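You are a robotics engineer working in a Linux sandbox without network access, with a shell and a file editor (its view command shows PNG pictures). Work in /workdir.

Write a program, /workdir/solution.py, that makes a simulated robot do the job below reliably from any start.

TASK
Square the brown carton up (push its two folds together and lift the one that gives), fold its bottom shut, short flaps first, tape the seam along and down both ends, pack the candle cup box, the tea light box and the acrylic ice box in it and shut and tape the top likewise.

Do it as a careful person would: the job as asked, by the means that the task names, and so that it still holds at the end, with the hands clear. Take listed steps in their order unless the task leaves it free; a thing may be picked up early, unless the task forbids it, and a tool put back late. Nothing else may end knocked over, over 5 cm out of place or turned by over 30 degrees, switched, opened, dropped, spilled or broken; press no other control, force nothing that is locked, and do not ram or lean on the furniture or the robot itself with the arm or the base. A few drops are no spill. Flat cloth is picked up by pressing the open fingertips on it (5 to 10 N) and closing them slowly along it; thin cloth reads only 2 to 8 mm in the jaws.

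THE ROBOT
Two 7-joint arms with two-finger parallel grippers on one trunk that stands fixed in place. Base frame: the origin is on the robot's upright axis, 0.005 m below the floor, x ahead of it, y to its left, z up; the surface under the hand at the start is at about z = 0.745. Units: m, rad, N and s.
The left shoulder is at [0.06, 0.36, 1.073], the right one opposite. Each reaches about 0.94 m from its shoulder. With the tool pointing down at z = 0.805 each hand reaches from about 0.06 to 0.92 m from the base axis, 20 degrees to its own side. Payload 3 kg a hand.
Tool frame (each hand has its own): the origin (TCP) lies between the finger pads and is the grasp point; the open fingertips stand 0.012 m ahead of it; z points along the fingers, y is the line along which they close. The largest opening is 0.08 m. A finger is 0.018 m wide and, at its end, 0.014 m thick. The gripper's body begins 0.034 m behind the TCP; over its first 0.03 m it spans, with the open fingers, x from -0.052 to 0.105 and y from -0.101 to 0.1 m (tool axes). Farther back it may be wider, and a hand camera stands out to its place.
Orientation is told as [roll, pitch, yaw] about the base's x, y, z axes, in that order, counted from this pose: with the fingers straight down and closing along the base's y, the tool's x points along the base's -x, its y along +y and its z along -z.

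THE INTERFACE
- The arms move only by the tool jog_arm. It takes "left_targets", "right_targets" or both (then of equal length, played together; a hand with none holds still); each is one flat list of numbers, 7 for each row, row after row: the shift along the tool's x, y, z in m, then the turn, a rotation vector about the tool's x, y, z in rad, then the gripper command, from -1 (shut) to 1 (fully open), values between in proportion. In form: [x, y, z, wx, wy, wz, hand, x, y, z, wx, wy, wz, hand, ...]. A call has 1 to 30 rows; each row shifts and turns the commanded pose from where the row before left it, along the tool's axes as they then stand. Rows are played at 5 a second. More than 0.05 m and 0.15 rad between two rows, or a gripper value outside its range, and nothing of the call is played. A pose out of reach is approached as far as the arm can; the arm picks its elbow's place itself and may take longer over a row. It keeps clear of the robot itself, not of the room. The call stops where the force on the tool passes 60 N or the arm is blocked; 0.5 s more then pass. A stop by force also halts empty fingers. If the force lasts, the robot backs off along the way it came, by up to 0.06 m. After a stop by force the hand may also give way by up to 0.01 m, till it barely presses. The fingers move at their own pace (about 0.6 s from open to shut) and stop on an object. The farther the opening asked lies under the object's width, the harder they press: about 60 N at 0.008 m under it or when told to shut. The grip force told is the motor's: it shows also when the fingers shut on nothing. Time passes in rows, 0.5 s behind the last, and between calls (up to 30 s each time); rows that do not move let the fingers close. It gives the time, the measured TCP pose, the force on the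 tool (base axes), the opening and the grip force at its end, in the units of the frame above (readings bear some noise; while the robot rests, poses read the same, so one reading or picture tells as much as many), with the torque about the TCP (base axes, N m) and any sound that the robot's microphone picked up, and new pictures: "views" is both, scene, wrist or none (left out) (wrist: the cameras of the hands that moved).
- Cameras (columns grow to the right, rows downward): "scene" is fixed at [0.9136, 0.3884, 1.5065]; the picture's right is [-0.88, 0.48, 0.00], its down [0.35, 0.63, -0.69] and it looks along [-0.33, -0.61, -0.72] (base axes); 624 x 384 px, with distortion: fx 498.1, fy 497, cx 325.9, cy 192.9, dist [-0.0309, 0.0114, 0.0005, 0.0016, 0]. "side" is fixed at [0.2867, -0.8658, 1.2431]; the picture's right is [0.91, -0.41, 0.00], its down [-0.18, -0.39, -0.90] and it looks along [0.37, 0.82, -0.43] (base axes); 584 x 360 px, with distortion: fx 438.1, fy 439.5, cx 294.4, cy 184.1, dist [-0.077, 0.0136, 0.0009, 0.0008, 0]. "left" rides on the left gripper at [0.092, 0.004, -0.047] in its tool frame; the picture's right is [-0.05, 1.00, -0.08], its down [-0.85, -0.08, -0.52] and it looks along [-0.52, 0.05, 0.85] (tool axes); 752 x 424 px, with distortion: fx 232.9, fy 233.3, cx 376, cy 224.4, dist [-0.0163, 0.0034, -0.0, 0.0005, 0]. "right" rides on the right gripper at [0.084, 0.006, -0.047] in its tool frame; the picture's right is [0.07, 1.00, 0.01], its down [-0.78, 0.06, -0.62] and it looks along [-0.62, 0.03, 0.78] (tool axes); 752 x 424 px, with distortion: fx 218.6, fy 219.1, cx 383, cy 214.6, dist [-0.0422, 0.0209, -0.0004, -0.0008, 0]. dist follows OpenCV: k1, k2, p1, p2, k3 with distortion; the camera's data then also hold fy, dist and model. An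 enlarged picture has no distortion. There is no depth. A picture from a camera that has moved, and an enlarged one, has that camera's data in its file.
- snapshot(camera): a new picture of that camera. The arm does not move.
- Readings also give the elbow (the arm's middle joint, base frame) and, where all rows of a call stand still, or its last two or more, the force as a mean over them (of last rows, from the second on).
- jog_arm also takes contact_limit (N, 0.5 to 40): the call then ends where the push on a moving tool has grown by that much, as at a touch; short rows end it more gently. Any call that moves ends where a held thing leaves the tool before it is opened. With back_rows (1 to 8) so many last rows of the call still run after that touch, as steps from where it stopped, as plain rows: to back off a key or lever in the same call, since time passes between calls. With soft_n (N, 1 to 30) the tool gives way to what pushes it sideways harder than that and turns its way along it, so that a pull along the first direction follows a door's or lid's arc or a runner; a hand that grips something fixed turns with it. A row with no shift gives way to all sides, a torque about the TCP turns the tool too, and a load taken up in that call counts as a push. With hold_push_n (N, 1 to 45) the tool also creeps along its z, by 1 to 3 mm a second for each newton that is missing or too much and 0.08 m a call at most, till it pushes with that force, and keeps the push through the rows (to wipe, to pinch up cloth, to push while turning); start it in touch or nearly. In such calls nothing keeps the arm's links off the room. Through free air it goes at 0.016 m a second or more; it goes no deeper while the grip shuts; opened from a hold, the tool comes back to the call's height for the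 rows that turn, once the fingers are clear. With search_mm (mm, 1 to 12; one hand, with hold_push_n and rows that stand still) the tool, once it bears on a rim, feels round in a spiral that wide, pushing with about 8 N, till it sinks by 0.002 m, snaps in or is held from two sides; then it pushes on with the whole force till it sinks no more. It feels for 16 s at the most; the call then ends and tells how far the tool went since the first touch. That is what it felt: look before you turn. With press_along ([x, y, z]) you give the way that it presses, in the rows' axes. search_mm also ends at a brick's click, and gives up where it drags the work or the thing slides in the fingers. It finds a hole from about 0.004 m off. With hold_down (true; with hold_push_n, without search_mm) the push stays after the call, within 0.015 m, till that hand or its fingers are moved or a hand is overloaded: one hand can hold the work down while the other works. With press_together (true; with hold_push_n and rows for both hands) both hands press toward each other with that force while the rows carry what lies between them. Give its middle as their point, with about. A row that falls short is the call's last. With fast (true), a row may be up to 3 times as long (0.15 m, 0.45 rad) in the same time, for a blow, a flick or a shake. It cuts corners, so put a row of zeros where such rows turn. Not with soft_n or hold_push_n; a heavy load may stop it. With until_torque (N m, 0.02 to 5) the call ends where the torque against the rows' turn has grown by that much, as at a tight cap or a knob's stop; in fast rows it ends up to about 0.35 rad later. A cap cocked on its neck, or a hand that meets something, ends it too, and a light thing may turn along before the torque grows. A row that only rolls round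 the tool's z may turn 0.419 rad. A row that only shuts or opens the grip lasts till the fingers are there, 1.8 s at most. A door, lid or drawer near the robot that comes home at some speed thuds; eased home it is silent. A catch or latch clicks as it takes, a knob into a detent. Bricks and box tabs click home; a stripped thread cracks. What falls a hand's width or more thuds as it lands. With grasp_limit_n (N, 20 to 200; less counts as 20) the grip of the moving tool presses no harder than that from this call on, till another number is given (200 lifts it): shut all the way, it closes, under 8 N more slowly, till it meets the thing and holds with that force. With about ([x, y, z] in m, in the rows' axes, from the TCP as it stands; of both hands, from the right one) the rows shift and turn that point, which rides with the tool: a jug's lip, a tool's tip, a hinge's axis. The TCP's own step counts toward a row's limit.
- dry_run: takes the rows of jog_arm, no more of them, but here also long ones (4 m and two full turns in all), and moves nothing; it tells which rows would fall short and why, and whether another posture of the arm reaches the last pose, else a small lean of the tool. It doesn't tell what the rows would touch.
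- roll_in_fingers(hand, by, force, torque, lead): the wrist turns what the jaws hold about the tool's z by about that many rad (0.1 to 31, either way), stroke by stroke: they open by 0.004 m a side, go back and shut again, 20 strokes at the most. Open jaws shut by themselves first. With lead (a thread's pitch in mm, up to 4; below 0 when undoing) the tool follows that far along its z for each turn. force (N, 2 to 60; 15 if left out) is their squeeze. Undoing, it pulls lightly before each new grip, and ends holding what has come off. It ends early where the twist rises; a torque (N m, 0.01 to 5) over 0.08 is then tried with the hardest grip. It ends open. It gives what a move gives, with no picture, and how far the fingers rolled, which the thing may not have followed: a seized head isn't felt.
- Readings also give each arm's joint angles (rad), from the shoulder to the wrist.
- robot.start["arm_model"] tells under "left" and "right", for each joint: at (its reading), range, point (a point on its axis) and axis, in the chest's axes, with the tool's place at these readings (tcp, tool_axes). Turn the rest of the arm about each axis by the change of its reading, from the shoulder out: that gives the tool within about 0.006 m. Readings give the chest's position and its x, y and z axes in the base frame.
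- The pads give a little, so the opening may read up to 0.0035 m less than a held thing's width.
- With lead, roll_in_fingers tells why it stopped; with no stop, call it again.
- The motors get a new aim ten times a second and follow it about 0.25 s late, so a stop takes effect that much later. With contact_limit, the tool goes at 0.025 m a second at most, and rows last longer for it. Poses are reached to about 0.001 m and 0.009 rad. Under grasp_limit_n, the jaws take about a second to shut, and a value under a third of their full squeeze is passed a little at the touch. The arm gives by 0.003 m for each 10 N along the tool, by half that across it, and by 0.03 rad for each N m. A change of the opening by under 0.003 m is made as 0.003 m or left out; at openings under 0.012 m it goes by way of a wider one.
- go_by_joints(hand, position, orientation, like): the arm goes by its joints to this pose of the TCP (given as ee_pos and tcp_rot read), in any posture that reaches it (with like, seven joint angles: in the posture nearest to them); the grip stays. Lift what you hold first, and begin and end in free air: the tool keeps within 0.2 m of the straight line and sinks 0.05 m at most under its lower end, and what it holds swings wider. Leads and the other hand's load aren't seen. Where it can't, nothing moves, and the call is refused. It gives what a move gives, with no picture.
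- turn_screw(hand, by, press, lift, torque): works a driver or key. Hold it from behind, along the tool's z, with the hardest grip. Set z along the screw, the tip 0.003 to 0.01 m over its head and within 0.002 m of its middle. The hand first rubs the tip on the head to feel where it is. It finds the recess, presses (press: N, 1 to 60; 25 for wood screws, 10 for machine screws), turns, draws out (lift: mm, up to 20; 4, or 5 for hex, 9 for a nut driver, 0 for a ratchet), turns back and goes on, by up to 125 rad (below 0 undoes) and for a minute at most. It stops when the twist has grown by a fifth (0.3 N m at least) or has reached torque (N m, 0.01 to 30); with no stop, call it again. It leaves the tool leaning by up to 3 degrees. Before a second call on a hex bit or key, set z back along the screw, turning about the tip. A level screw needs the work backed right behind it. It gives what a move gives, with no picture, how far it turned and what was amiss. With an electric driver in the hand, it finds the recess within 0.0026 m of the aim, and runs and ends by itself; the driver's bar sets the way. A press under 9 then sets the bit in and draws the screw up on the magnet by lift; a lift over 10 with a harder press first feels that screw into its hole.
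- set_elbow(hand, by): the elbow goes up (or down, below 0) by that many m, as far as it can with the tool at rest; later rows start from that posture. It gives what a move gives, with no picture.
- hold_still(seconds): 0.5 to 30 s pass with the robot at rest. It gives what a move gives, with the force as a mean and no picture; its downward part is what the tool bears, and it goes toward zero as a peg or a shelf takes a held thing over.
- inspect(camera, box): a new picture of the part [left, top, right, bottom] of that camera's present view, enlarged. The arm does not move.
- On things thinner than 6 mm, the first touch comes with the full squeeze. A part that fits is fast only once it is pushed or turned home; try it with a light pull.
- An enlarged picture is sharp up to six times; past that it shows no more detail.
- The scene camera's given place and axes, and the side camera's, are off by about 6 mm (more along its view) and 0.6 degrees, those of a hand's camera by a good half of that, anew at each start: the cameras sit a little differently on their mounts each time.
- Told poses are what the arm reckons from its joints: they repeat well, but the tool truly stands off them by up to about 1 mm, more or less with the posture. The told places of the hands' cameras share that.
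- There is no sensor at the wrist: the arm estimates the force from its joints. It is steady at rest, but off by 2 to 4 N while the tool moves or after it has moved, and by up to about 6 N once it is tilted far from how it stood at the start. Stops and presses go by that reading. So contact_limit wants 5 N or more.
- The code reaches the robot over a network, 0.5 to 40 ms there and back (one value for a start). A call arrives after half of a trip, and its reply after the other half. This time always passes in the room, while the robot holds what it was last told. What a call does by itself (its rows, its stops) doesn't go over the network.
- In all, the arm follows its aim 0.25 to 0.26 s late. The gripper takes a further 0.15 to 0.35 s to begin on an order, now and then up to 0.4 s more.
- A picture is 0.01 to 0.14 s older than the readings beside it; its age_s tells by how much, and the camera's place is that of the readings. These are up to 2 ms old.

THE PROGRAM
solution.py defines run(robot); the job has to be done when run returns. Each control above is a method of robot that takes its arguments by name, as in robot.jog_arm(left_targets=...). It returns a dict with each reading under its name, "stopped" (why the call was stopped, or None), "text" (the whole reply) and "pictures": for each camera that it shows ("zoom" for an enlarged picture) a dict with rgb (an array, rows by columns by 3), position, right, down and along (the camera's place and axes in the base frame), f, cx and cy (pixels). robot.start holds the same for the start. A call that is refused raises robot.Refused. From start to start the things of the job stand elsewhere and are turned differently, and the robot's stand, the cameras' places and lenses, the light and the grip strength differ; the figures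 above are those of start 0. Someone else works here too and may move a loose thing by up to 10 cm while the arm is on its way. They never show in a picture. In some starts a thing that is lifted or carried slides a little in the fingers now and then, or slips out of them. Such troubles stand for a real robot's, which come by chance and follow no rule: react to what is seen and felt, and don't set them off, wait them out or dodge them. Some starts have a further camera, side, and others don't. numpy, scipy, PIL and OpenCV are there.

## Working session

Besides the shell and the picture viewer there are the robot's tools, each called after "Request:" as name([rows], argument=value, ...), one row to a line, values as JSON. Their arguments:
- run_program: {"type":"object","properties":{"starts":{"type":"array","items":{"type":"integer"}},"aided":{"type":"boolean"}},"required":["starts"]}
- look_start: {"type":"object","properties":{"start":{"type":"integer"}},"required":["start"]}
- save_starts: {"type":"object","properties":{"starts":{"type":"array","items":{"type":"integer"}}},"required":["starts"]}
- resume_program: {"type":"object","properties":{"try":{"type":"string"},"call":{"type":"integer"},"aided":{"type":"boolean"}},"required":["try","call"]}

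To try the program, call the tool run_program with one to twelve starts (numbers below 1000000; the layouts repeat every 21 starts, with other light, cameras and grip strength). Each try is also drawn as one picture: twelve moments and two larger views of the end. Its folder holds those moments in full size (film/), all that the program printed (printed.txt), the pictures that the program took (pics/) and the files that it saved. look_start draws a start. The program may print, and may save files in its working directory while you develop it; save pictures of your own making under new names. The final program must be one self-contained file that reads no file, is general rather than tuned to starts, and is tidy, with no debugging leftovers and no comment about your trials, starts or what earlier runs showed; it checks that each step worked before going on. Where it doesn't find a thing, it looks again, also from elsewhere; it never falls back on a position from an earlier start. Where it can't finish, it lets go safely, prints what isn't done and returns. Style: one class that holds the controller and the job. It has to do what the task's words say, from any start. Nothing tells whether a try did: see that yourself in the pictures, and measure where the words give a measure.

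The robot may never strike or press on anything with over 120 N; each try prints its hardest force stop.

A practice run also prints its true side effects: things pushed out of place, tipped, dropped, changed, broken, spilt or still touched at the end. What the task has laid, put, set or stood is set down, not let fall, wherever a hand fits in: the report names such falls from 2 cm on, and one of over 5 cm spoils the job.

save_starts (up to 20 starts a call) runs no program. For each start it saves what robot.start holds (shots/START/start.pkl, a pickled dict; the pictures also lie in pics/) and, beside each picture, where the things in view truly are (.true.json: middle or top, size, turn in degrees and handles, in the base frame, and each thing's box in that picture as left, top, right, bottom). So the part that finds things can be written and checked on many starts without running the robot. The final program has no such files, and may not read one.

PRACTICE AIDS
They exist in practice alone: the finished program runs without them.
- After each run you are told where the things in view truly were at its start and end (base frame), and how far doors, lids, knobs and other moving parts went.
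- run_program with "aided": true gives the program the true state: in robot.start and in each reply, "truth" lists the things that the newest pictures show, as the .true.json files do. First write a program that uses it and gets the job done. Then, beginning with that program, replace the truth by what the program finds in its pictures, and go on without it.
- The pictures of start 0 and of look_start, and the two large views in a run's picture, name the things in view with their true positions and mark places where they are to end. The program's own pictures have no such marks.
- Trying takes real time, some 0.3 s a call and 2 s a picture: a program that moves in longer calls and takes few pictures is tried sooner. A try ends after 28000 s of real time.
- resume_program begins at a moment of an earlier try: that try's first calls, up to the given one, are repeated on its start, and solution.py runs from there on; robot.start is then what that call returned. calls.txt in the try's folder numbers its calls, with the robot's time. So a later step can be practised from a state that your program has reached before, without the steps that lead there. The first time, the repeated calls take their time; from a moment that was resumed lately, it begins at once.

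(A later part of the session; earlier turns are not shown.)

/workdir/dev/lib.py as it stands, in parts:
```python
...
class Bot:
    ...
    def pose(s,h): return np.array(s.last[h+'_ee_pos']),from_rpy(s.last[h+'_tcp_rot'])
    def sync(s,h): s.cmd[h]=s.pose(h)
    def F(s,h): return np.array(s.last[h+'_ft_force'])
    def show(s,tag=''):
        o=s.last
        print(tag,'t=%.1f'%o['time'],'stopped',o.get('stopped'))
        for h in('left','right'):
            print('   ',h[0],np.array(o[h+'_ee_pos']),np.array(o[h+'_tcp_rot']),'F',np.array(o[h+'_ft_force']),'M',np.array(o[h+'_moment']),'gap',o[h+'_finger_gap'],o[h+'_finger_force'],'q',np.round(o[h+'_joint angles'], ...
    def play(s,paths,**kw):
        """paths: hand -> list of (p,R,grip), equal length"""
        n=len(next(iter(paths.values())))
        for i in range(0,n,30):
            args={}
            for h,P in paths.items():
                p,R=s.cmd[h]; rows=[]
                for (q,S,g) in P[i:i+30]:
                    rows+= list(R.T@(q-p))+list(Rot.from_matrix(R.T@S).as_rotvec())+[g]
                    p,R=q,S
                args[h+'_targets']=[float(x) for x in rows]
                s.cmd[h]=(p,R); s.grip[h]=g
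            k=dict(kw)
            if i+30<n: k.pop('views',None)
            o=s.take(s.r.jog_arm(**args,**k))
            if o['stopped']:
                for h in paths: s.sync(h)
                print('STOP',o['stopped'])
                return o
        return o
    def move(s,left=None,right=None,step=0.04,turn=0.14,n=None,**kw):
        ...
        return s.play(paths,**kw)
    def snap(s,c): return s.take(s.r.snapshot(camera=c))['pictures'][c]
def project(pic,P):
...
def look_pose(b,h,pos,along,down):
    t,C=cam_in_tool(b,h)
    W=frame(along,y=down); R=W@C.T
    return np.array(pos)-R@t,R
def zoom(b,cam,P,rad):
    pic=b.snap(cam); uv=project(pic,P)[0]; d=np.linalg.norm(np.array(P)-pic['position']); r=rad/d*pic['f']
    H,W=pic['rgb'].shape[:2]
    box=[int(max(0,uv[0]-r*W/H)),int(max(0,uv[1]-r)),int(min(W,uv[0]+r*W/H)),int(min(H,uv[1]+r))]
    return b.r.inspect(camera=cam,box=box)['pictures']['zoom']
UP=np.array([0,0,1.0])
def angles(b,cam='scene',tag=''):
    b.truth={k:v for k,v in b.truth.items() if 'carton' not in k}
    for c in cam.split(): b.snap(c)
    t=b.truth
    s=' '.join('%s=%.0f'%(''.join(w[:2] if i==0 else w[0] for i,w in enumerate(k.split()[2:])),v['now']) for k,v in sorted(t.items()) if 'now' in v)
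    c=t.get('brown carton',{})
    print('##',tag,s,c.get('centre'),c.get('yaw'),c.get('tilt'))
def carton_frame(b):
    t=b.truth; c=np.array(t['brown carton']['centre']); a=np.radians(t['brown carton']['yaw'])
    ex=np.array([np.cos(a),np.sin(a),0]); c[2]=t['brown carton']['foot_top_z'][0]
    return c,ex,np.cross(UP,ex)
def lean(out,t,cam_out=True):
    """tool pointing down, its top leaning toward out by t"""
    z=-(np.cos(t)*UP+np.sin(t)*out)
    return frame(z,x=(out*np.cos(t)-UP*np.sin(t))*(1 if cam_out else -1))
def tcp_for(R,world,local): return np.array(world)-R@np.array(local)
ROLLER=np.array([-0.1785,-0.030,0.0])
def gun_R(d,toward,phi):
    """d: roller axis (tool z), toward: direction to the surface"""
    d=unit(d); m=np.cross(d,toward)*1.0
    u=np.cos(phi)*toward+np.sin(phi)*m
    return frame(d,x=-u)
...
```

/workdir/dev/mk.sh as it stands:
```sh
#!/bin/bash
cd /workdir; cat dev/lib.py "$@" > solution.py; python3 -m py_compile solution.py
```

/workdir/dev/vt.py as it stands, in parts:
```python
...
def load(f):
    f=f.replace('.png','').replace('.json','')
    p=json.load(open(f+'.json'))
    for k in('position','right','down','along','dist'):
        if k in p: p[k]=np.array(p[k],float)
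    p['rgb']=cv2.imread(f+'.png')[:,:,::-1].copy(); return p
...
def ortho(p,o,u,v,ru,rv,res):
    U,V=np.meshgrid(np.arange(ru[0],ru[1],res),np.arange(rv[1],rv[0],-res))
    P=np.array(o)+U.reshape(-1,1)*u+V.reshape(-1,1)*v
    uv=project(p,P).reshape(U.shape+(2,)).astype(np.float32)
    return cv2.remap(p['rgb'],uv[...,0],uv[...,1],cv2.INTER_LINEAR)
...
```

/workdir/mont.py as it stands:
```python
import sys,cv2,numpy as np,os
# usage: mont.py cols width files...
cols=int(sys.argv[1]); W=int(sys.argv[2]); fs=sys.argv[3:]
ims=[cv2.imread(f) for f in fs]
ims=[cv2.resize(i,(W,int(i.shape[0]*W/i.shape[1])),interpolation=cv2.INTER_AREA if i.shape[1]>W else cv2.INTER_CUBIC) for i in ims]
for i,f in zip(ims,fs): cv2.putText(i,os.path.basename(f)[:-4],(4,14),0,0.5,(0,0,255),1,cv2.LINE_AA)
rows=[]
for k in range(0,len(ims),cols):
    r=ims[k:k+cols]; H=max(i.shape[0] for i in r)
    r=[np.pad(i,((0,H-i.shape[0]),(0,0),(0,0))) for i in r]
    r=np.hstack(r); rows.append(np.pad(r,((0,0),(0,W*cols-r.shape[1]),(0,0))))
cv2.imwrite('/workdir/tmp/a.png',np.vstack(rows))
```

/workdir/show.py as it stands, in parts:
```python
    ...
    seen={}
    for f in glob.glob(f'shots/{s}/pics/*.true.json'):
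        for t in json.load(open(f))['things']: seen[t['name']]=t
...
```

View /workdir/tmp/a.png

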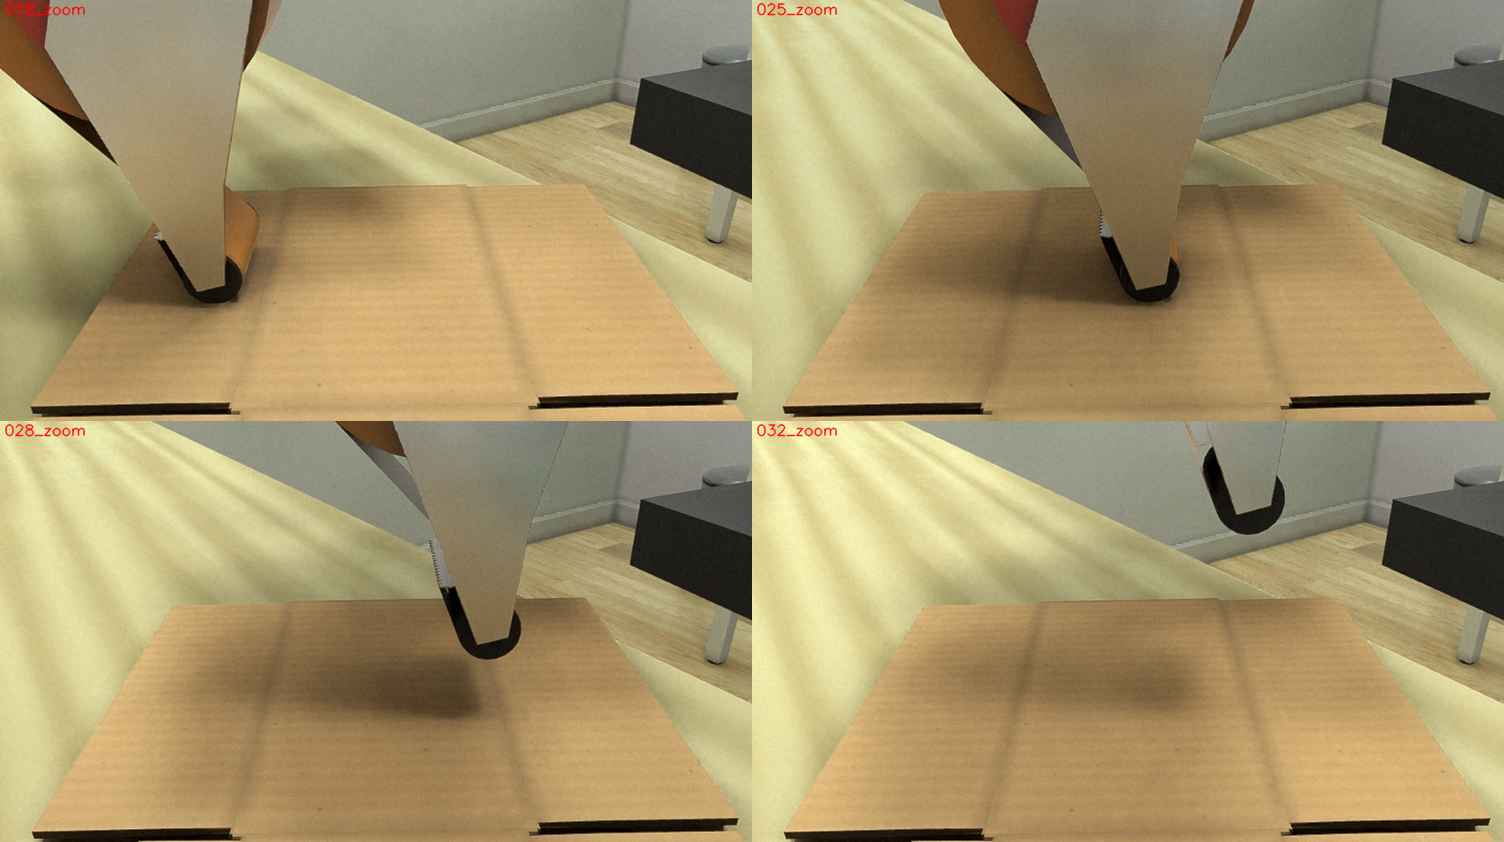

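```bash
cd /workdir; cat > dev/e3.py <<'E'
def run(robot):
    b=Bot(robot); b.snap('scene')
    c,ex,ey=carton_frame(b)
    d=-ex; z0=0.7545; o=c-ex*0.0275
    def at(x,h,phi):
        R=gun_R(d,-UP,np.radians(phi)); p=o+ey*x; p[2]=z0+0.012+h; return (p-R@ROLLER,R)
    cam=o-ex*0.22+UP*0.22+ey*0.0
    b.move(right=at(0.0,0.1,-20),left=look_pose(b,'left',cam,o+UP*0.03-cam,-UP)); b.show('turned')
    Z=lambda: zoom(b,'left',o+UP*0.03,0.08)
    for phi,dep,x0,x1 in((-20,0.004,-0.005,-0.045),(-45,0.008,0.04,-0.04),(38,0.012,0.04,-0.04)):
        b.move(right=at(x0,0.03,phi)); b.move(right=at(x0,0.01,phi)); 
        b.move(right=at(x0,-0.02,phi),step=0.003,contact_limit=6)
        p,R=b.cmd['right']; h=(p+R@ROLLER)[2]-z0-0.012; print('h',h)
        b.move(right=at(x0,h-dep,phi),step=0.003); print(b.F('right'))
        b.move(right=at(x1,h-dep,phi),step=0.005); print(b.F('right'),b.last['right_moment'],b.last['right_finger_gap'])
        Z()
        b.move(right=at(x1-0.01,h+0.03,phi),step=0.005); print(b.F('right')); Z()
E
dev/mk.sh dev/e3.py
```

```text
(no output)
```

Request:
resume_program(try="008_start0", call=6, aided=true)

```text
start 0: the program ran to its end; ended at 48 s after 33 calls; force stops 0; side effects: carton taper is still touched; picture: runs/010_start0/film.png
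truly, at the start (base frame, m): brown carton middle [0.578, -0.151, 0.747], turned -114.0 degrees; candle cup box middle [0.765, 0.006, 0.766], turned -137.0 degrees; brown carton inside top [0.537, -0.133, 0.816], turned -114.0 degrees; tea light box middle [0.529, 0.085, 0.764], turned 107.0 degrees; acrylic ice box middle [0.431, 0.057, 0.765], turned -87.0 degrees; brown carton back top flap middle [0.601, -0.309, 0.755], turned to 0.0 degrees (shut 90.0, open 0.0); brown carton right top flap middle [0.587, -0.333, 0.749], turned to -0.0 degrees (shut 90.0, open 0.0); brown carton back wall middle [0.523, -0.275, 0.755], turned to 178.0 degrees (shut 90.0, open 0.0); brown carton right wall middle [0.512, -0.3, 0.749], turned to 2.0 degrees (shut 90.0, open 0.0); red tape gun middle [0.661, -0.464, 0.774], turned 61.0 degrees; brown carton front top flap middle [0.655, -0.185, 0.747], turned to 0.0 degrees (shut 90.0, open 0.0); brown carton left top flap middle [0.663, -0.158, 0.753], turned to 0.0 degrees (shut 90.0, open 0.0); brown carton back bottom flap middle [0.445, -0.241, 0.755], turned to 0.0 degrees (shut 90.0, open 0.0); brown carton left wall middle [0.589, -0.126, 0.753], turned to 2.0 degrees (shut 90.0, open 0.0); brown carton right bottom flap middle [0.438, -0.267, 0.749], turned to -0.0 degrees (shut 90.0, open 0.0); brown carton front bottom flap middle [0.5, -0.117, 0.747], turned to 0.0 degrees (shut 90.0, open 0.0)
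truly, at the end (base frame, m): brown carton middle [0.577, -0.151, 0.747], turned -114.0 degrees; candle cup box middle [0.765, 0.006, 0.766], turned -137.0 degrees; brown carton inside top [0.537, -0.133, 0.816], turned -114.0 degrees; tea light box middle [0.529, 0.085, 0.764], turned 107.0 degrees; acrylic ice box middle [0.431, 0.057, 0.765], turned -87.0 degrees; red tape gun middle [0.657, -0.155, 0.876], turned 157.0 degrees; brown carton left top flap middle [0.663, -0.158, 0.753], turned to 0.3 degrees (shut 90.0, open 0.0); brown carton front top flap middle [0.655, -0.185, 0.747], turned to -0.0 degrees (shut 90.0, open 0.0); brown carton left wall middle [0.589, -0.126, 0.753], turned to 2.0 degrees (shut 90.0, open 0.0); brown carton back top flap middle [0.601, -0.309, 0.755], turned to 0.0 degrees (shut 90.0, open 0.0); brown carton left bottom flap middle [0.514, -0.093, 0.753], turned to 0.0 degrees (shut 90.0, open 0.0); brown carton front bottom flap middle [0.499, -0.117, 0.747], turned to 0.1 degrees (shut 90.0, open 0.0); brown carton back wall middle [0.523, -0.275, 0.755], turned to 178.0 degrees (shut 90.0, open 0.0); brown carton right top flap middle [0.587, -0.333, 0.749], turned to -0.0 degrees (shut 90.0, open 0.0); brown carton right wall middle [0.512, -0.3, 0.749], turned to 2.0 degrees (shut 90.0, open 0.0); brown carton back bottom flap middle [0.445, -0.241, 0.755], turned to 0.0 degrees (shut 90.0, open 0.0)
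truly, parts that move: brown carton back top flap turns from 90 (shut) to 0 (open) degrees: 0 at the start, 0 to 0 on the way, 0 at the end; brown carton right top flap turns from 90 (shut) to 0 (open) degrees: -0 at the start, -0 to -0 on the way, -0 at the end; brown carton back wall turns from 90 (shut) to 0 (open) degrees: 178 at the start, 178 to 178 on the way, 178 at the end; brown carton right wall turns from 90 (shut) to 0 (open) degrees: 2 at the start, 2 to 2 on the way, 2 at the end; brown carton front top flap turns from 90 (shut) to 0 (open) degrees: 0 at the start, 0 to 0 on the way, -0 at the end; brown carton left top flap turns from 90 (shut) to 0 (open) degrees: 0 at the start, 0 to 0.3 on the way, 0.3 at the end; brown carton back bottom flap turns from 90 (shut) to 0 (open) degrees: 0 at the start, 0 to 0 on the way, 0 at the end; brown carton left wall turns from 90 (shut) to 0 (open) degrees: 2 at the start, 2 to 2 on the way, 2 at the end
turned t=16.7 stopped None
    l [0.6707 0.0443 0.8672] [0.176 1.407 1.419] F [-0.3 -0.7  0.4] M [ 0.26 -0.2   0.04] gap 0.08 0.1 q [-0.01  0.97  0.27  1.45  1.17  1.42  0.8 ]
    r [ 0.5592 -0.1121  1.0413] [ 1.567  1.218 -0.422] F [ 0.7  0.5 -2.9] M [ 0.13  0.52 -0.08] gap 0.0221 60.2 q [-0.03  0.04  0.23  2.49  2.1   1.22  0.16]
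STOP stopped in row 5 (right hand): the force on the tool changed by as much as was asked; the commanded pose now lies on the row's line, as far along as the tool got
h 0.001229696314283612
[ 0.4 -0.8  8.5]
[ 1.8 -0.1  7.4] [-0.22, -0.06, 0.08] 0.0221
[-0.1  0.2 -3.6]
STOP stopped in row 6 (right hand): the force on the tool changed by as much as was asked; the commanded pose now lies on the row's line, as far along as the tool got
h 0.0026029016147010135
[0.2 1.8 9.2]
[ 1.8 -0.7  7.4] [-0.63, -0.46, -0.02] 0.0218
[ 0.4 -0.1 -4.2]
STOP stopped in row 7 (right hand): the force on the tool changed by as much as was asked; the commanded pose now lies on the row's line, as far along as the tool got
h -0.0007358565062311924
[ 3.9 -0.1 12.2]
[ 4.2 -0.4 14.2] [0.43, 1.86, 0.02] 0.0221
[ 1.5  0.  -4.4]
```

```bash
cd /workdir; python3 mont.py 2 600 runs/010_start0/pics/*zoom.png
```

```text
(no output)
```

View /workdir/tmp/a.png

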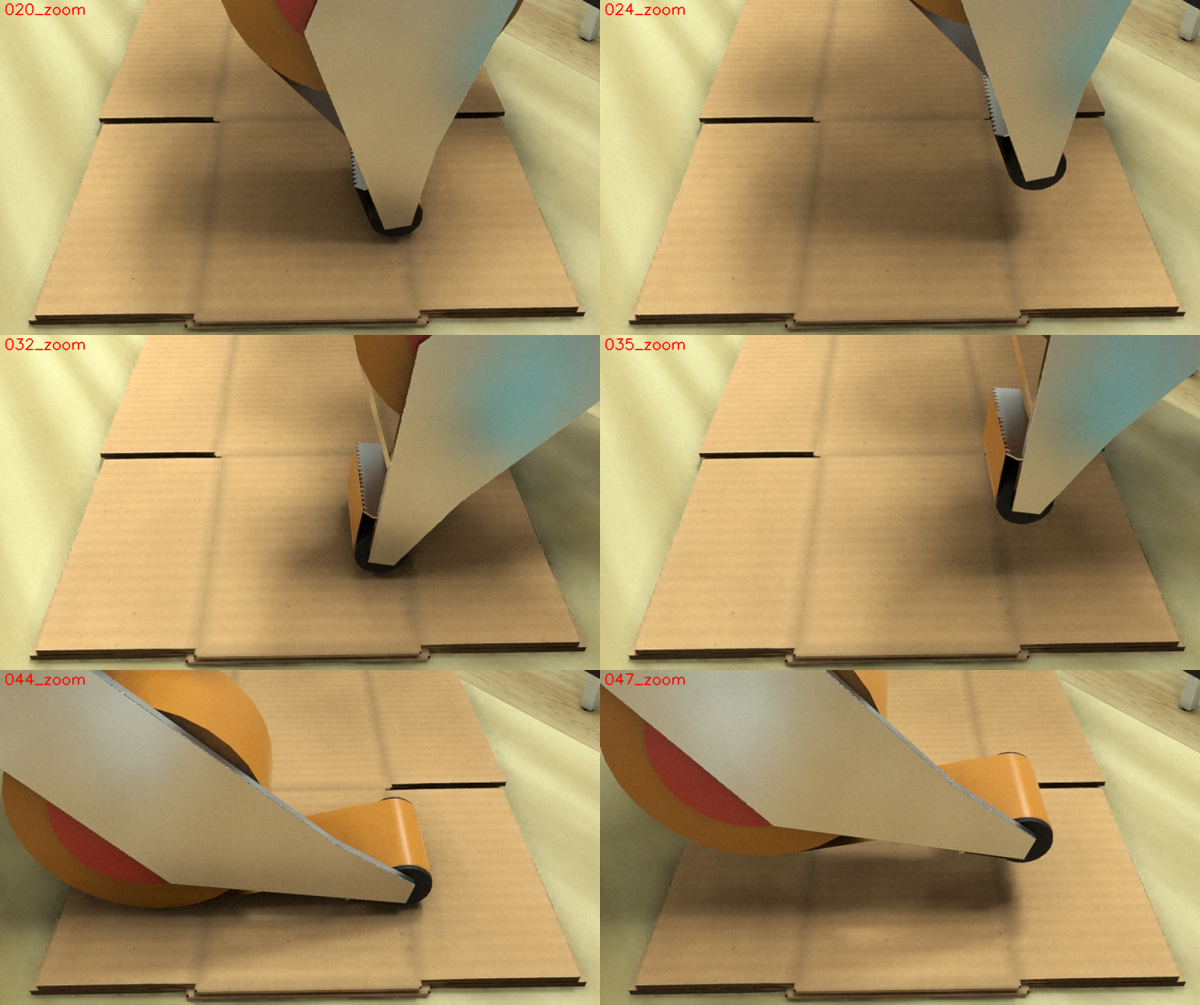

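```bash
cd /workdir; cat > tmp/m.py <<'E'
import sys,pickle,glob; sys.path.insert(0,'dev')
from vt import *
ims=[]
for s in range(21):
    d=pickle.load(open(f'shots/{s}/start.pkl','rb'))
    seen={}
    for f in glob.glob(f'shots/{s}/pics/*.true.json'):
        for t in json.load(open(f))['things']: seen[t['name']]=t
    z=seen['tea light box']['foot_top_z'][0]
    ru,rv=(-0.5,0.8),(0.15,1.15); res=0.005
    im=ortho(d['pictures']['scene'],[0,0,z],np.array([0,-1,0]),np.array([1,0,0]),ru,rv,res)
    im2=ortho(d['pictures']['side'],[0,0,z],np.array([0,-1,0]),np.array([1,0,0]),ru,rv,res)
    m=im.sum(2)==0; im[m]=im2[m]
    for x,y,c in((0.55,-0.1,(255,0,0)),(0.55,0,(0,0,255))): cv2.circle(im,(int((-y-ru[0])/res),int((rv[1]-x)/res)),2,c,-1)
    for y in(0.36,-0.36): cv2.circle(im,(int((-y-ru[0])/res),int((rv[1]-0.06)/res)),int(0.75/res),(0,255,0),1)
    cv2.putText(im,str(s),(3,15),0,0.6,(255,255,0),2)
    ims.append(im)
cv2.imwrite('tmp/a.png',np.vstack([np.hstack(ims[i:i+7]) for i in(0,7,14)])[:,:,::-1])
E
python3 tmp/m.py
```

```text
(no output)
```

View /workdir/tmp/a.png

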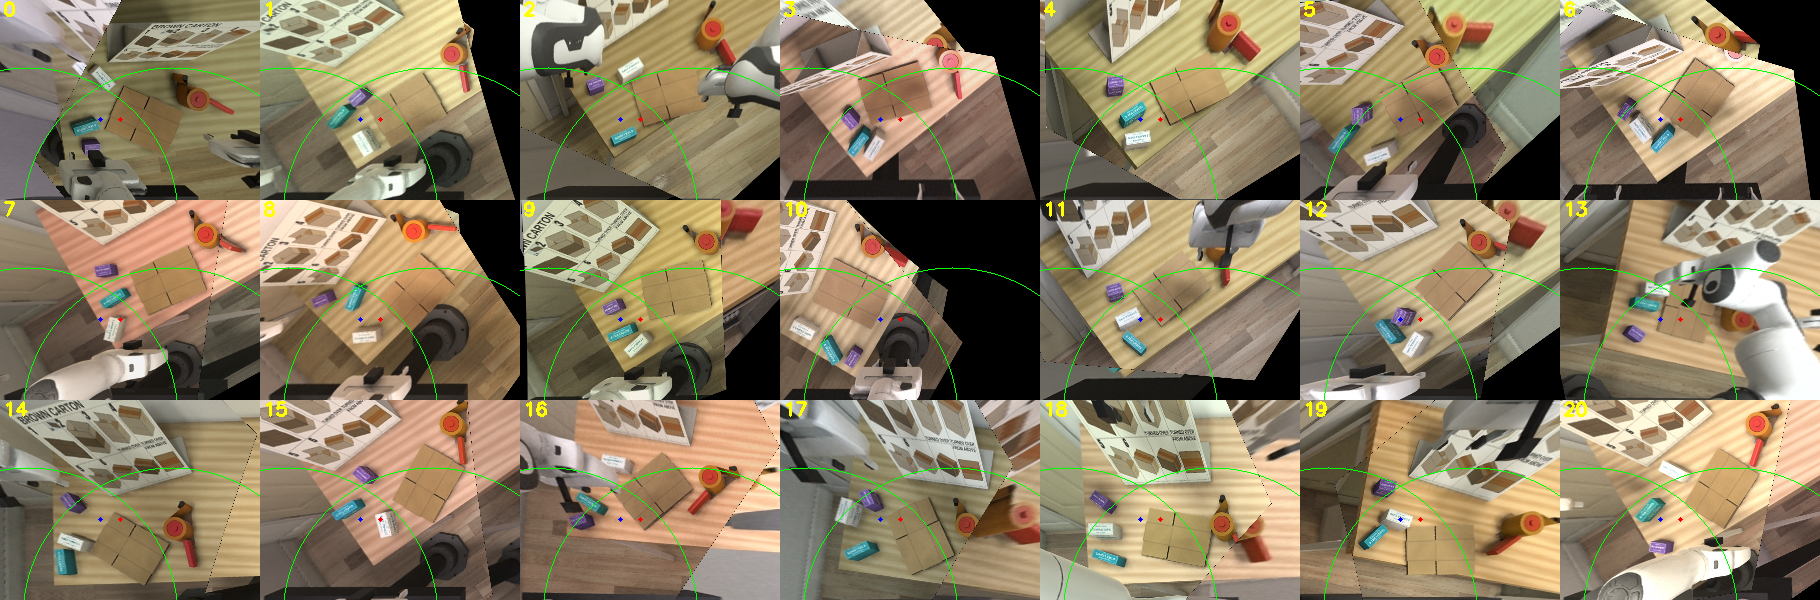

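```bash
cd /workdir; cat > dev/e2.py <<'E'
def square(b,c,ex,ey,peak=122):
    tip=np.array([-0.009,0,0.0095]); low=np.array([0.0065,0,0.012]); t0=np.radians(10)
    RL=lean(-ex,t0); RR=lean(ex,t0)
    pl=c-ex*0.108; pr=c+ex*0.245
    b.move(left=(tcp_for(RL,pl+UP*0.12,tip),RL,0.4),right=(tcp_for(RR,pr+UP*0.12,tip),RR,0.4))
    b.move(left=(tcp_for(RL,pl+UP*0.0055,tip),),right=(tcp_for(RR,pr+UP*0.006,tip),),step=0.02)
    b.move(left=(b.cmd['left'][0]+ex*0.012,),right=(b.cmd['right'][0]-ex*0.005,),step=0.004)
    b.move(right=(b.cmd['right'][0]-ex*0.03,),step=0.002,contact_limit=6)
    b.move(right=(b.cmd['right'][0]-ex*0.005,),step=0.002); print(b.F('left'),b.F('right'))
    L0=b.cmd['left'][0]+RL@tip; R0=b.cmd['right'][0]+RR@tip
    def at(th,psi,ll,up=0.0):
        th,psi,ll=np.radians([th,psi,ll])
        L=L0+0.19*(ex*(1-np.cos(psi))+UP*np.sin(psi))+UP*up
        R=R0+0.137*(ex*(np.cos(th-psi)-1)+UP*(np.sin(th-psi)-0.035))
        Rl=lean(-ex,ll); Rr=lean(ex,t0)
        return (tcp_for(Rl,L,tip),Rl,0.4),(tcp_for(Rr,R,tip),Rr,0.4)
    keys=[(2,0,10,0),(25,0,10,0),(55,0,15,0.002),(90,12,32,0.008),(peak,32,42,0.012),(100,12,42,0.014),(88,0,42,0.018)]
    for k0,k1 in zip(keys,keys[1:]):
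        P=[at(*(np.array(k0)+(np.array(k1)-k0)*s)) for s in np.linspace(0,1,9)[1:]]
        b.play({'left':[p[0] for p in P],'right':[p[1] for p in P]}); print(b.F('left'),b.F('right')); angles(b,'side',tag=k1)
    b.move(right=(b.cmd['right'][0]+ex*0.06+UP*0.0,),left=(b.cmd['left'][0]-ex*0.02+UP*0.01,),step=0.01)
    b.move(right=(b.cmd['right'][0]+UP*0.1,),left=(b.cmd['left'][0]-ex*0.03+UP*0.15,))
    angles(b,'scene side',tag='rel')
def run(robot):
    b=Bot(robot)
    c,ex,ey=carton_frame(b)
    square(b,c,ex,ey)
    robot.hold_still(seconds=20); angles(b)
E
dev/mk.sh dev/e2.py
```

```text
(no output)
```

Request:
run_program(starts=[0], aided=true)

```text
start 0: the program ran to its end; ended at 46 s after 23 calls; force stops 1, the hardest at 67 N; side effects: none; picture: runs/011_start0/film.png
truly, at the start (base frame, m): brown carton middle [0.578, -0.151, 0.747], turned -114.0 degrees; candle cup box middle [0.765, 0.006, 0.766], turned -137.0 degrees; brown carton inside top [0.537, -0.133, 0.816], turned -114.0 degrees; tea light box middle [0.529, 0.085, 0.764], turned 107.0 degrees; acrylic ice box middle [0.431, 0.057, 0.765], turned -87.0 degrees; brown carton back top flap middle [0.601, -0.309, 0.755], turned to 0.0 degrees (shut 90.0, open 0.0); brown carton right top flap middle [0.587, -0.333, 0.749], turned to -0.0 degrees (shut 90.0, open 0.0); brown carton back wall middle [0.523, -0.275, 0.755], turned to 178.0 degrees (shut 90.0, open 0.0); brown carton right wall middle [0.512, -0.3, 0.749], turned to 2.0 degrees (shut 90.0, open 0.0); red tape gun middle [0.661, -0.464, 0.774], turned 61.0 degrees; brown carton front top flap middle [0.655, -0.185, 0.747], turned to 0.0 degrees (shut 90.0, open 0.0); brown carton left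 top flap middle [0.663, -0.158, 0.753], turned to 0.0 degrees (shut 90.0, open 0.0); brown carton back bottom flap middle [0.445, -0.241, 0.755], turned to 0.0 degrees (shut 90.0, open 0.0); brown carton left wall middle [0.589, -0.126, 0.753], turned to 2.0 degrees (shut 90.0, open 0.0); brown carton right bottom flap middle [0.438, -0.267, 0.749], turned to -0.0 degrees (shut 90.0, open 0.0); brown carton front bottom flap middle [0.5, -0.117, 0.747], turned to 0.0 degrees (shut 90.0, open 0.0)
truly, at the end (base frame, m): brown carton middle [0.579, -0.146, 0.747], turned -114.0 degrees; candle cup box middle [0.765, 0.006, 0.766], turned -137.0 degrees; brown carton inside top [0.539, -0.128, 0.816], turned -114.0 degrees; tea light box middle [0.529, 0.085, 0.764], turned 107.0 degrees; acrylic ice box middle [0.431, 0.057, 0.765], turned -87.0 degrees; brown carton left wall middle [0.591, -0.121, 0.753], turned to 2.0 degrees (shut 90.0, open 0.0); brown carton left top flap middle [0.665, -0.154, 0.753], turned to 0.1 degrees (shut 90.0, open 0.0); brown carton left bottom flap middle [0.516, -0.088, 0.753], turned to 0.1 degrees (shut 90.0, open 0.0); brown carton back wall middle [0.525, -0.27, 0.755], turned to 178.0 degrees (shut 90.0, open 0.0); brown carton right wall middle [0.514, -0.295, 0.749], turned to 2.0 degrees (shut 90.0, open 0.0); brown carton back top flap middle [0.603, -0.304, 0.755], turned to 0.3 degrees (shut 90.0, open 0.0); brown carton back bottom flap middle [0.447, -0.236, 0.755], turned to 0.3 degrees (shut 90.0, open 0.0); brown carton front top flap middle [0.657, -0.181, 0.747], turned to 0.2 degrees (shut 90.0, open 0.0); brown carton front bottom flap middle [0.502, -0.112, 0.747], turned to 0.4 degrees (shut 90.0, open 0.0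); brown carton right top flap middle [0.588, -0.328, 0.749], turned to -0.1 degrees (shut 90.0, open 0.0); brown carton right bottom flap middle [0.44, -0.262, 0.749], turned to -0.0 degrees (shut 90.0, open 0.0)
truly, parts that move: brown carton back top flap turns from 90 (shut) to 0 (open) degrees: 0 at the start, 0 to 0.3 on the way, 0.3 at the end; brown carton right top flap turns from 90 (shut) to 0 (open) degrees: -0 at the start, -0.1 to -0 on the way, -0.1 at the end; brown carton back wall turns from 90 (shut) to 0 (open) degrees: 178 at the start, 178 to 178 on the way, 178 at the end; brown carton right wall turns from 90 (shut) to 0 (open) degrees: 2 at the start, 2 to 2 on the way, 2 at the end; brown carton front top flap turns from 90 (shut) to 0 (open) degrees: 0 at the start, 0 to 0.2 on the way, 0.2 at the end; brown carton left top flap turns from 90 (shut) to 0 (open) degrees: 0 at the start, 0 to 0.1 on the way, 0.1 at the end; brown carton back bottom flap turns from 90 (shut) to 0 (open) degrees: 0 at the start, 0 to 0.3 on the way, 0.3 at the end; brown carton left wall turns from 90 (shut) to 0 (open) degrees: 2 at the start, 2 to 2 on the way, 2 at the end
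STOP stopped in row 9 (right hand): the force on the tool changed by as much as was asked; the commanded pose now lies on the row's line, as far along as the tool got
[1.4 5.2 0.7] [-2.4 -6.   1.3]
[ 3.5 12.3  1. ] [ -6.2 -14.3   2.9]
## (25, 0, 10, 0) babf=0 batf=0 baw=178 frbf=0 frtf=0 lebf=0 letf=0 lew=2 ribf=-0 ritf=-0 riw=2 [0.582, -0.141, 0.762] -114.0 9
STOP stopped in row 8 (right hand): the force on the tool passed its limit at 67 N (the readings are from after the stop); the commanded pose is now the measured one
[-0.7  0.2  2.4] [ 0.1 -0.6  1.1]
## (55, 0, 15, 0.002) babf=0 batf=0 baw=178 frbf=0 frtf=0 lebf=0 letf=0 lew=2 ribf=-0 ritf=-0 riw=2 [0.586, -0.133, 0.747] -114.0 0
[-0.5 -0.1  0.5] [0.  0.2 1.6]
## (90, 12, 32, 0.008) babf=0 batf=0 baw=178 frbf=0 frtf=0 lebf=0 letf=0 lew=2 ribf=-0 ritf=-0 riw=2 [0.579, -0.146, 0.747] -114.0 0
[-0.3  0.6  0.5] [-0.4 -0.5  2.2]
## (122, 32, 42, 0.012) babf=0 batf=0 baw=178 frbf=0 frtf=0 lebf=0 letf=0 lew=2 ribf=-0 ritf=-0 riw=2 [0.579, -0.146, 0.747] -114.0 0
[-0.7  0.   1.6] [0.7 0.1 2. ]
## (100, 12, 42, 0.014) babf=0 batf=0 baw=178 frbf=0 frtf=0 lebf=0 letf=0 lew=2 ribf=-0 ritf=-0 riw=2 [0.579, -0.146, 0.747] -114.0 0
[-2.7 -0.8  6.7] [0.7 0.1 1.9]
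## (88, 0, 42, 0.018) babf=0 batf=0 baw=178 frbf=0 frtf=0 lebf=0 letf=0 lew=2 ribf=-0 ritf=-0 riw=2 [0.579, -0.146, 0.747] -114.0 0
## rel babf=0 batf=0 baw=178 frbf=0 frtf=0 lebf=0 letf=0 lew=2 ribf=-0 ritf=-0 riw=2 [0.579, -0.146, 0.747] -114.0 0
##  babf=0 batf=0 baw=178 frbf=0 frtf=0 lebf=0 letf=0 lew=2 ribf=-0 ritf=-0 riw=2 [0.579, -0.146, 0.747] -114.0 0
```

```bash
cd /workdir; python3 mont.py 3 500 $(ls runs/011_start0/pics/*side.png | tail -n +2) $(ls runs/011_start0/pics/*scene.png | tail -1)
```

```text
(no output)
```

View /workdir/tmp/a.png

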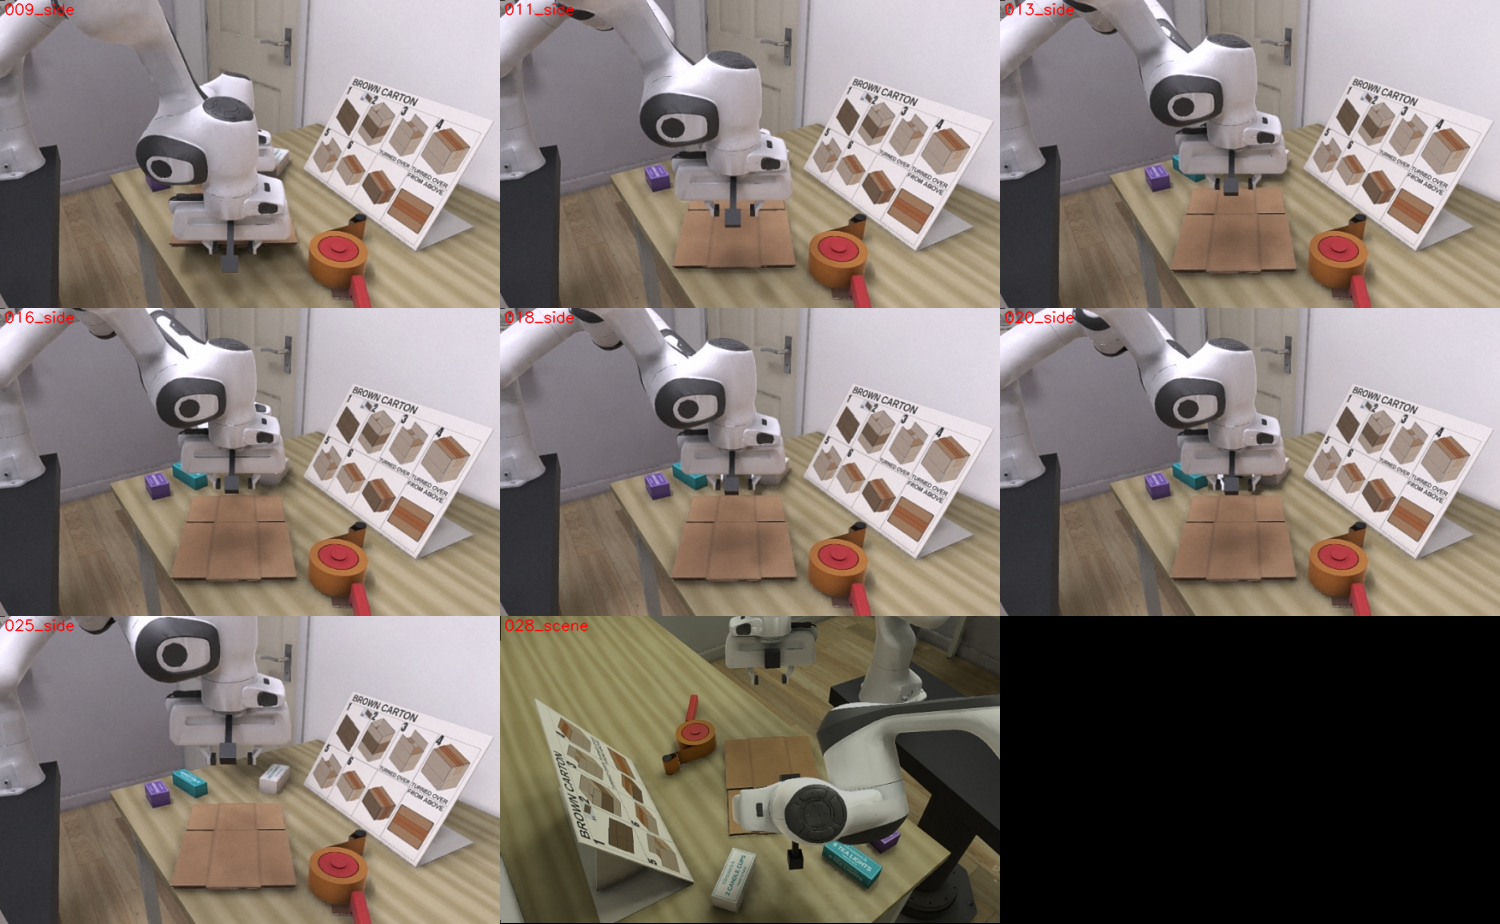

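```bash
cd /workdir; cat > dev/e2.py <<'E'
def run(robot):
    b=Bot(robot)
    c,ex,ey=carton_frame(b)
    P=c+ex*0.23-ey*0.05+UP*0.006
    cam=P-ey*0.07+ex*0.13+UP*0.12
    b.move(right=look_pose(b,'right',cam,P-cam,-UP)); zoom(b,'right',P,0.02)
    P=c-ex*0.095-ey*0.05+UP*0.004
    cam=P-ey*0.04-ex*0.13+UP*0.15
    b.move(left=look_pose(b,'left',cam,P-cam,-UP)); zoom(b,'left',P,0.02)
    b.move(left=(b.cmd['left'][0]+UP*0.06,),right=(b.cmd['right'][0]+UP*0.06,))
    tip=np.array([-0.009,0,0.0095])
    def trial(ll,lr,hl=0.001,hr=0.001):
        b.snap('scene'); c,ex,ey=carton_frame(b)
        RL=lean(-ex,np.radians(ll)); RR=lean(ex,np.radians(lr))
        def low(R): return -min((R@np.array(p))[2] for p in([0.0065,0,0.012],[-0.0065,0,0.012],[0.009,0,0.0095],[-0.009,0,0.0095]))+(R@tip)[2]
        pl=c-ex*0.105+UP*(low(RL)+hl); pr=c+ex*0.24+UP*(low(RR)+hr)
        b.move(left=(tcp_for(RL,pl+UP*0.03,tip),RL,0.0),right=(tcp_for(RR,pr+UP*0.03,tip),RR,0.0))
        b.move(left=(tcp_for(RL,pl,tip),),right=(tcp_for(RR,pr,tip),),step=0.015)
        b.move(left=(b.cmd['left'][0]+ex*0.010,),right=(b.cmd['right'][0]-ex*0.010,),step=0.004)
        L,R=b.cmd['left'][0],b.cmd['right'][0]; out='%d %d %.0f:'%(ll,lr,hl*1000)
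        for pre in(0.005,0.01,0.016):
            b.move(left=(L+ex*pre/2,),right=(R-ex*pre/2,),step=0.003)
            b.move(right=(R-ex*pre/2+UP*0.008,),step=0.003); b.snap('scene')
            out+=' F=%.0f th=%.1f tilt=%d |'%(b.F('right')@ex,b.truth['brown carton left wall']['now'],b.truth['brown carton']['tilt'])
            th=b.truth['brown carton left wall']['now']
            b.move(right=(R-ex*pre/2,),step=0.003)
            if th>3: break
        b.move(left=(L-ex*0.01,),right=(R+ex*0.01,),step=0.005)
        b.move(left=(b.cmd['left'][0]+UP*0.03,),right=(b.cmd['right'][0]+UP*0.03,)); b.snap('scene')
        print(out,'after',b.truth['brown carton left wall']['now'])
    for a in[(10,10),(0,20),(0,0),(-10,0),(0,-10),(-10,-10),(-10,20),(0,35)]: trial(*a)
E
dev/mk.sh dev/e2.py
```

```text
(no output)
```

Request:
run_program(starts=[0], aided=true)

```text
start 0: the program ran to its end; ended at 127 s after 159 calls; force stops 0; side effects: none; picture: runs/012_start0/film.png
truly, at the start (base frame, m): brown carton middle [0.578, -0.151, 0.747], turned -114.0 degrees; candle cup box middle [0.765, 0.006, 0.766], turned -137.0 degrees; brown carton inside top [0.537, -0.133, 0.816], turned -114.0 degrees; tea light box middle [0.529, 0.085, 0.764], turned 107.0 degrees; acrylic ice box middle [0.431, 0.057, 0.765], turned -87.0 degrees; brown carton back top flap middle [0.601, -0.309, 0.755], turned to 0.0 degrees (shut 90.0, open 0.0); brown carton right top flap middle [0.587, -0.333, 0.749], turned to -0.0 degrees (shut 90.0, open 0.0); brown carton back wall middle [0.523, -0.275, 0.755], turned to 178.0 degrees (shut 90.0, open 0.0); brown carton right wall middle [0.512, -0.3, 0.749], turned to 2.0 degrees (shut 90.0, open 0.0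); red tape gun middle [0.661, -0.464, 0.774], turned 61.0 degrees; brown carton front top flap middle [0.655, -0.185, 0.747], turned to 0.0 degrees (shut 90.0, open 0.0); brown carton left top flap middle [0.663, -0.158, 0.753], turned to 0.0 degrees (shut 90.0, open 0.0); brown carton back bottom flap middle [0.445, -0.241, 0.755], turned to 0.0 degrees (shut 90.0, open 0.0); brown carton left wall middle [0.589, -0.126, 0.753], turned to 2.0 degrees (shut 90.0, open 0.0); brown carton right bottom flap middle [0.438, -0.267, 0.749], turned to -0.0 degrees (shut 90.0, open 0.0); brown carton front bottom flap middle [0.5, -0.117, 0.747], turned to 0.0 degrees (shut 90.0, open 0.0)
truly, at the end (base frame, m): brown carton middle [0.578, -0.151, 0.747], turned -114.0 degrees; candle cup box middle [0.765, 0.006, 0.766], turned -137.0 degrees; brown carton inside top [0.537, -0.133, 0.816], turned -114.0 degrees; tea light box middle [0.529, 0.085, 0.764], turned 107.0 degrees; acrylic ice box middle [0.431, 0.057, 0.765], turned -87.0 degrees; brown carton right bottom flap middle [0.438, -0.267, 0.749], turned to -0.0 degrees (shut 90.0, open 0.0); brown carton right wall middle [0.512, -0.3, 0.749], turned to 2.0 degrees (shut 90.0, open 0.0); brown carton back bottom flap middle [0.445, -0.241, 0.755], turned to 0.0 degrees (shut 90.0, open 0.0); brown carton left bottom flap middle [0.514, -0.093, 0.753], turned to 0.0 degrees (shut 90.0, open 0.0); brown carton left wall middle [0.589, -0.126, 0.753], turned to 2.0 degrees (shut 90.0, open 0.0); brown carton back wall middle [0.523, -0.275, 0.755], turned to 178.0 degrees (shut 90.0, open 0.0); brown carton front bottom flap middle [0.5, -0.117, 0.747], turned to 0.0 degrees (shut 90.0, open 0.0); brown carton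 right top flap middle [0.587, -0.333, 0.749], turned to -0.0 degrees (shut 90.0, open 0.0); brown carton left top flap middle [0.663, -0.158, 0.753], turned to 0.0 degrees (shut 90.0, open 0.0); brown carton back top flap middle [0.601, -0.309, 0.755], turned to 0.0 degrees (shut 90.0, open 0.0); brown carton front top flap middle [0.655, -0.185, 0.747], turned to 0.0 degrees (shut 90.0, open 0.0)
truly, parts that move: brown carton back top flap turns from 90 (shut) to 0 (open) degrees: 0 at the start, 0 to 0 on the way, 0 at the end; brown carton right top flap turns from 90 (shut) to 0 (open) degrees: -0 at the start, -0 to -0 on the way, -0 at the end; brown carton back wall turns from 90 (shut) to 0 (open) degrees: 178 at the start, 178 to 178 on the way, 178 at the end; brown carton right wall turns from 90 (shut) to 0 (open) degrees: 2 at the start, 2 to 2 on the way, 2 at the end; brown carton front top flap turns from 90 (shut) to 0 (open) degrees: 0 at the start, 0 to 0 on the way, 0 at the end; brown carton left top flap turns from 90 (shut) to 0 (open) degrees: 0 at the start, 0 to 0 on the way, 0 at the end; brown carton back bottom flap turns from 90 (shut) to 0 (open) degrees: 0 at the start, 0 to 0 on the way, 0 at the end; brown carton left wall turns from 90 (shut) to 0 (open) degrees: 2 at the start, 2 to 2 on the way, 2 at the end
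10 10 1: F=-0 th=2.0 tilt=0 | F=-0 th=2.0 tilt=0 | F=-1 th=2.0 tilt=0 | after 2.0
0 20 1: F=-3 th=2.0 tilt=0 | F=-1 th=2.0 tilt=0 | F=-2 th=2.0 tilt=0 | after 2.0
0 0 1: F=-0 th=2.0 tilt=0 | F=-1 th=2.0 tilt=0 | F=-1 th=2.0 tilt=0 | after 2.0
-10 0 1: F=-1 th=2.0 tilt=0 | F=-1 th=2.0 tilt=0 | F=-2 th=2.0 tilt=0 | after 2.0
0 -10 1: F=-0 th=2.0 tilt=0 | F=-1 th=2.0 tilt=0 | F=-1 th=2.0 tilt=0 | after 2.0
-10 -10 1: F=-2 th=2.0 tilt=0 | F=-1 th=2.0 tilt=0 | F=-1 th=2.0 tilt=0 | after 2.0
-10 20 1: F=-2 th=2.0 tilt=0 | F=-2 th=2.0 tilt=0 | F=-2 th=2.0 tilt=0 | after 2.0
0 35 1: F=-2 th=2.0 tilt=0 | F=-1 th=2.0 tilt=0 | F=-2 th=2.0 tilt=0 | after 2.0
```

```bash
cd /workdir; python3 mont.py 2 752 runs/012_start0/pics/*zoom.png
```

```text
(no output)
```

View /workdir/tmp/a.png

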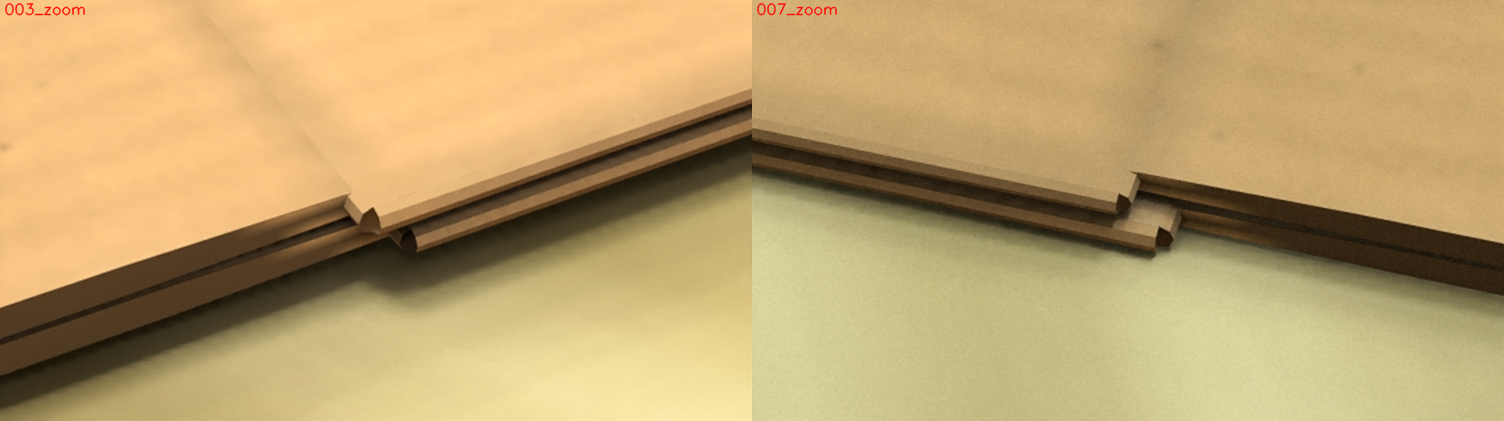

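```bash
cd /workdir; python3 - <<'E'
s=open('dev/lib.py').read()
s=s.replace("""                print('STOP',o['stopped'])
                return o
""","""                print('STOP',o['stopped'][:60])
                return o
            odd=[l for l in o['text'].split('\\n') if not l.startswith(('time','left_','right_','chest','left joints allow','right joints allow'))]
            if odd: print('NOTE',odd)
            for h in paths:
                e=np.linalg.norm(s.pose(h)[0]-s.cmd[h][0])
                if e>0.012: print('OFF',h,e); s.sync(h)
""")
open('dev/lib.py','w').write(s)
s=open('dev/e2.py').read()
s=s.replace("for a in[(10,10),(0,20),(0,0),(-10,0),(0,-10),(-10,-10),(-10,20),(0,35)]: trial(*a)","for a in[(10,10),(0,20),(0,0),(-10,0),(0,-10),(-10,-10),(-10,20),(0,35)]: trial(*a)")
s=s.replace("zoom(b,'right',P,0.02)","").replace("zoom(b,'left',P,0.02)","")
open('dev/e2.py','w').write(s)
E
dev/mk.sh dev/e2.py
```

```text
(no output)
```

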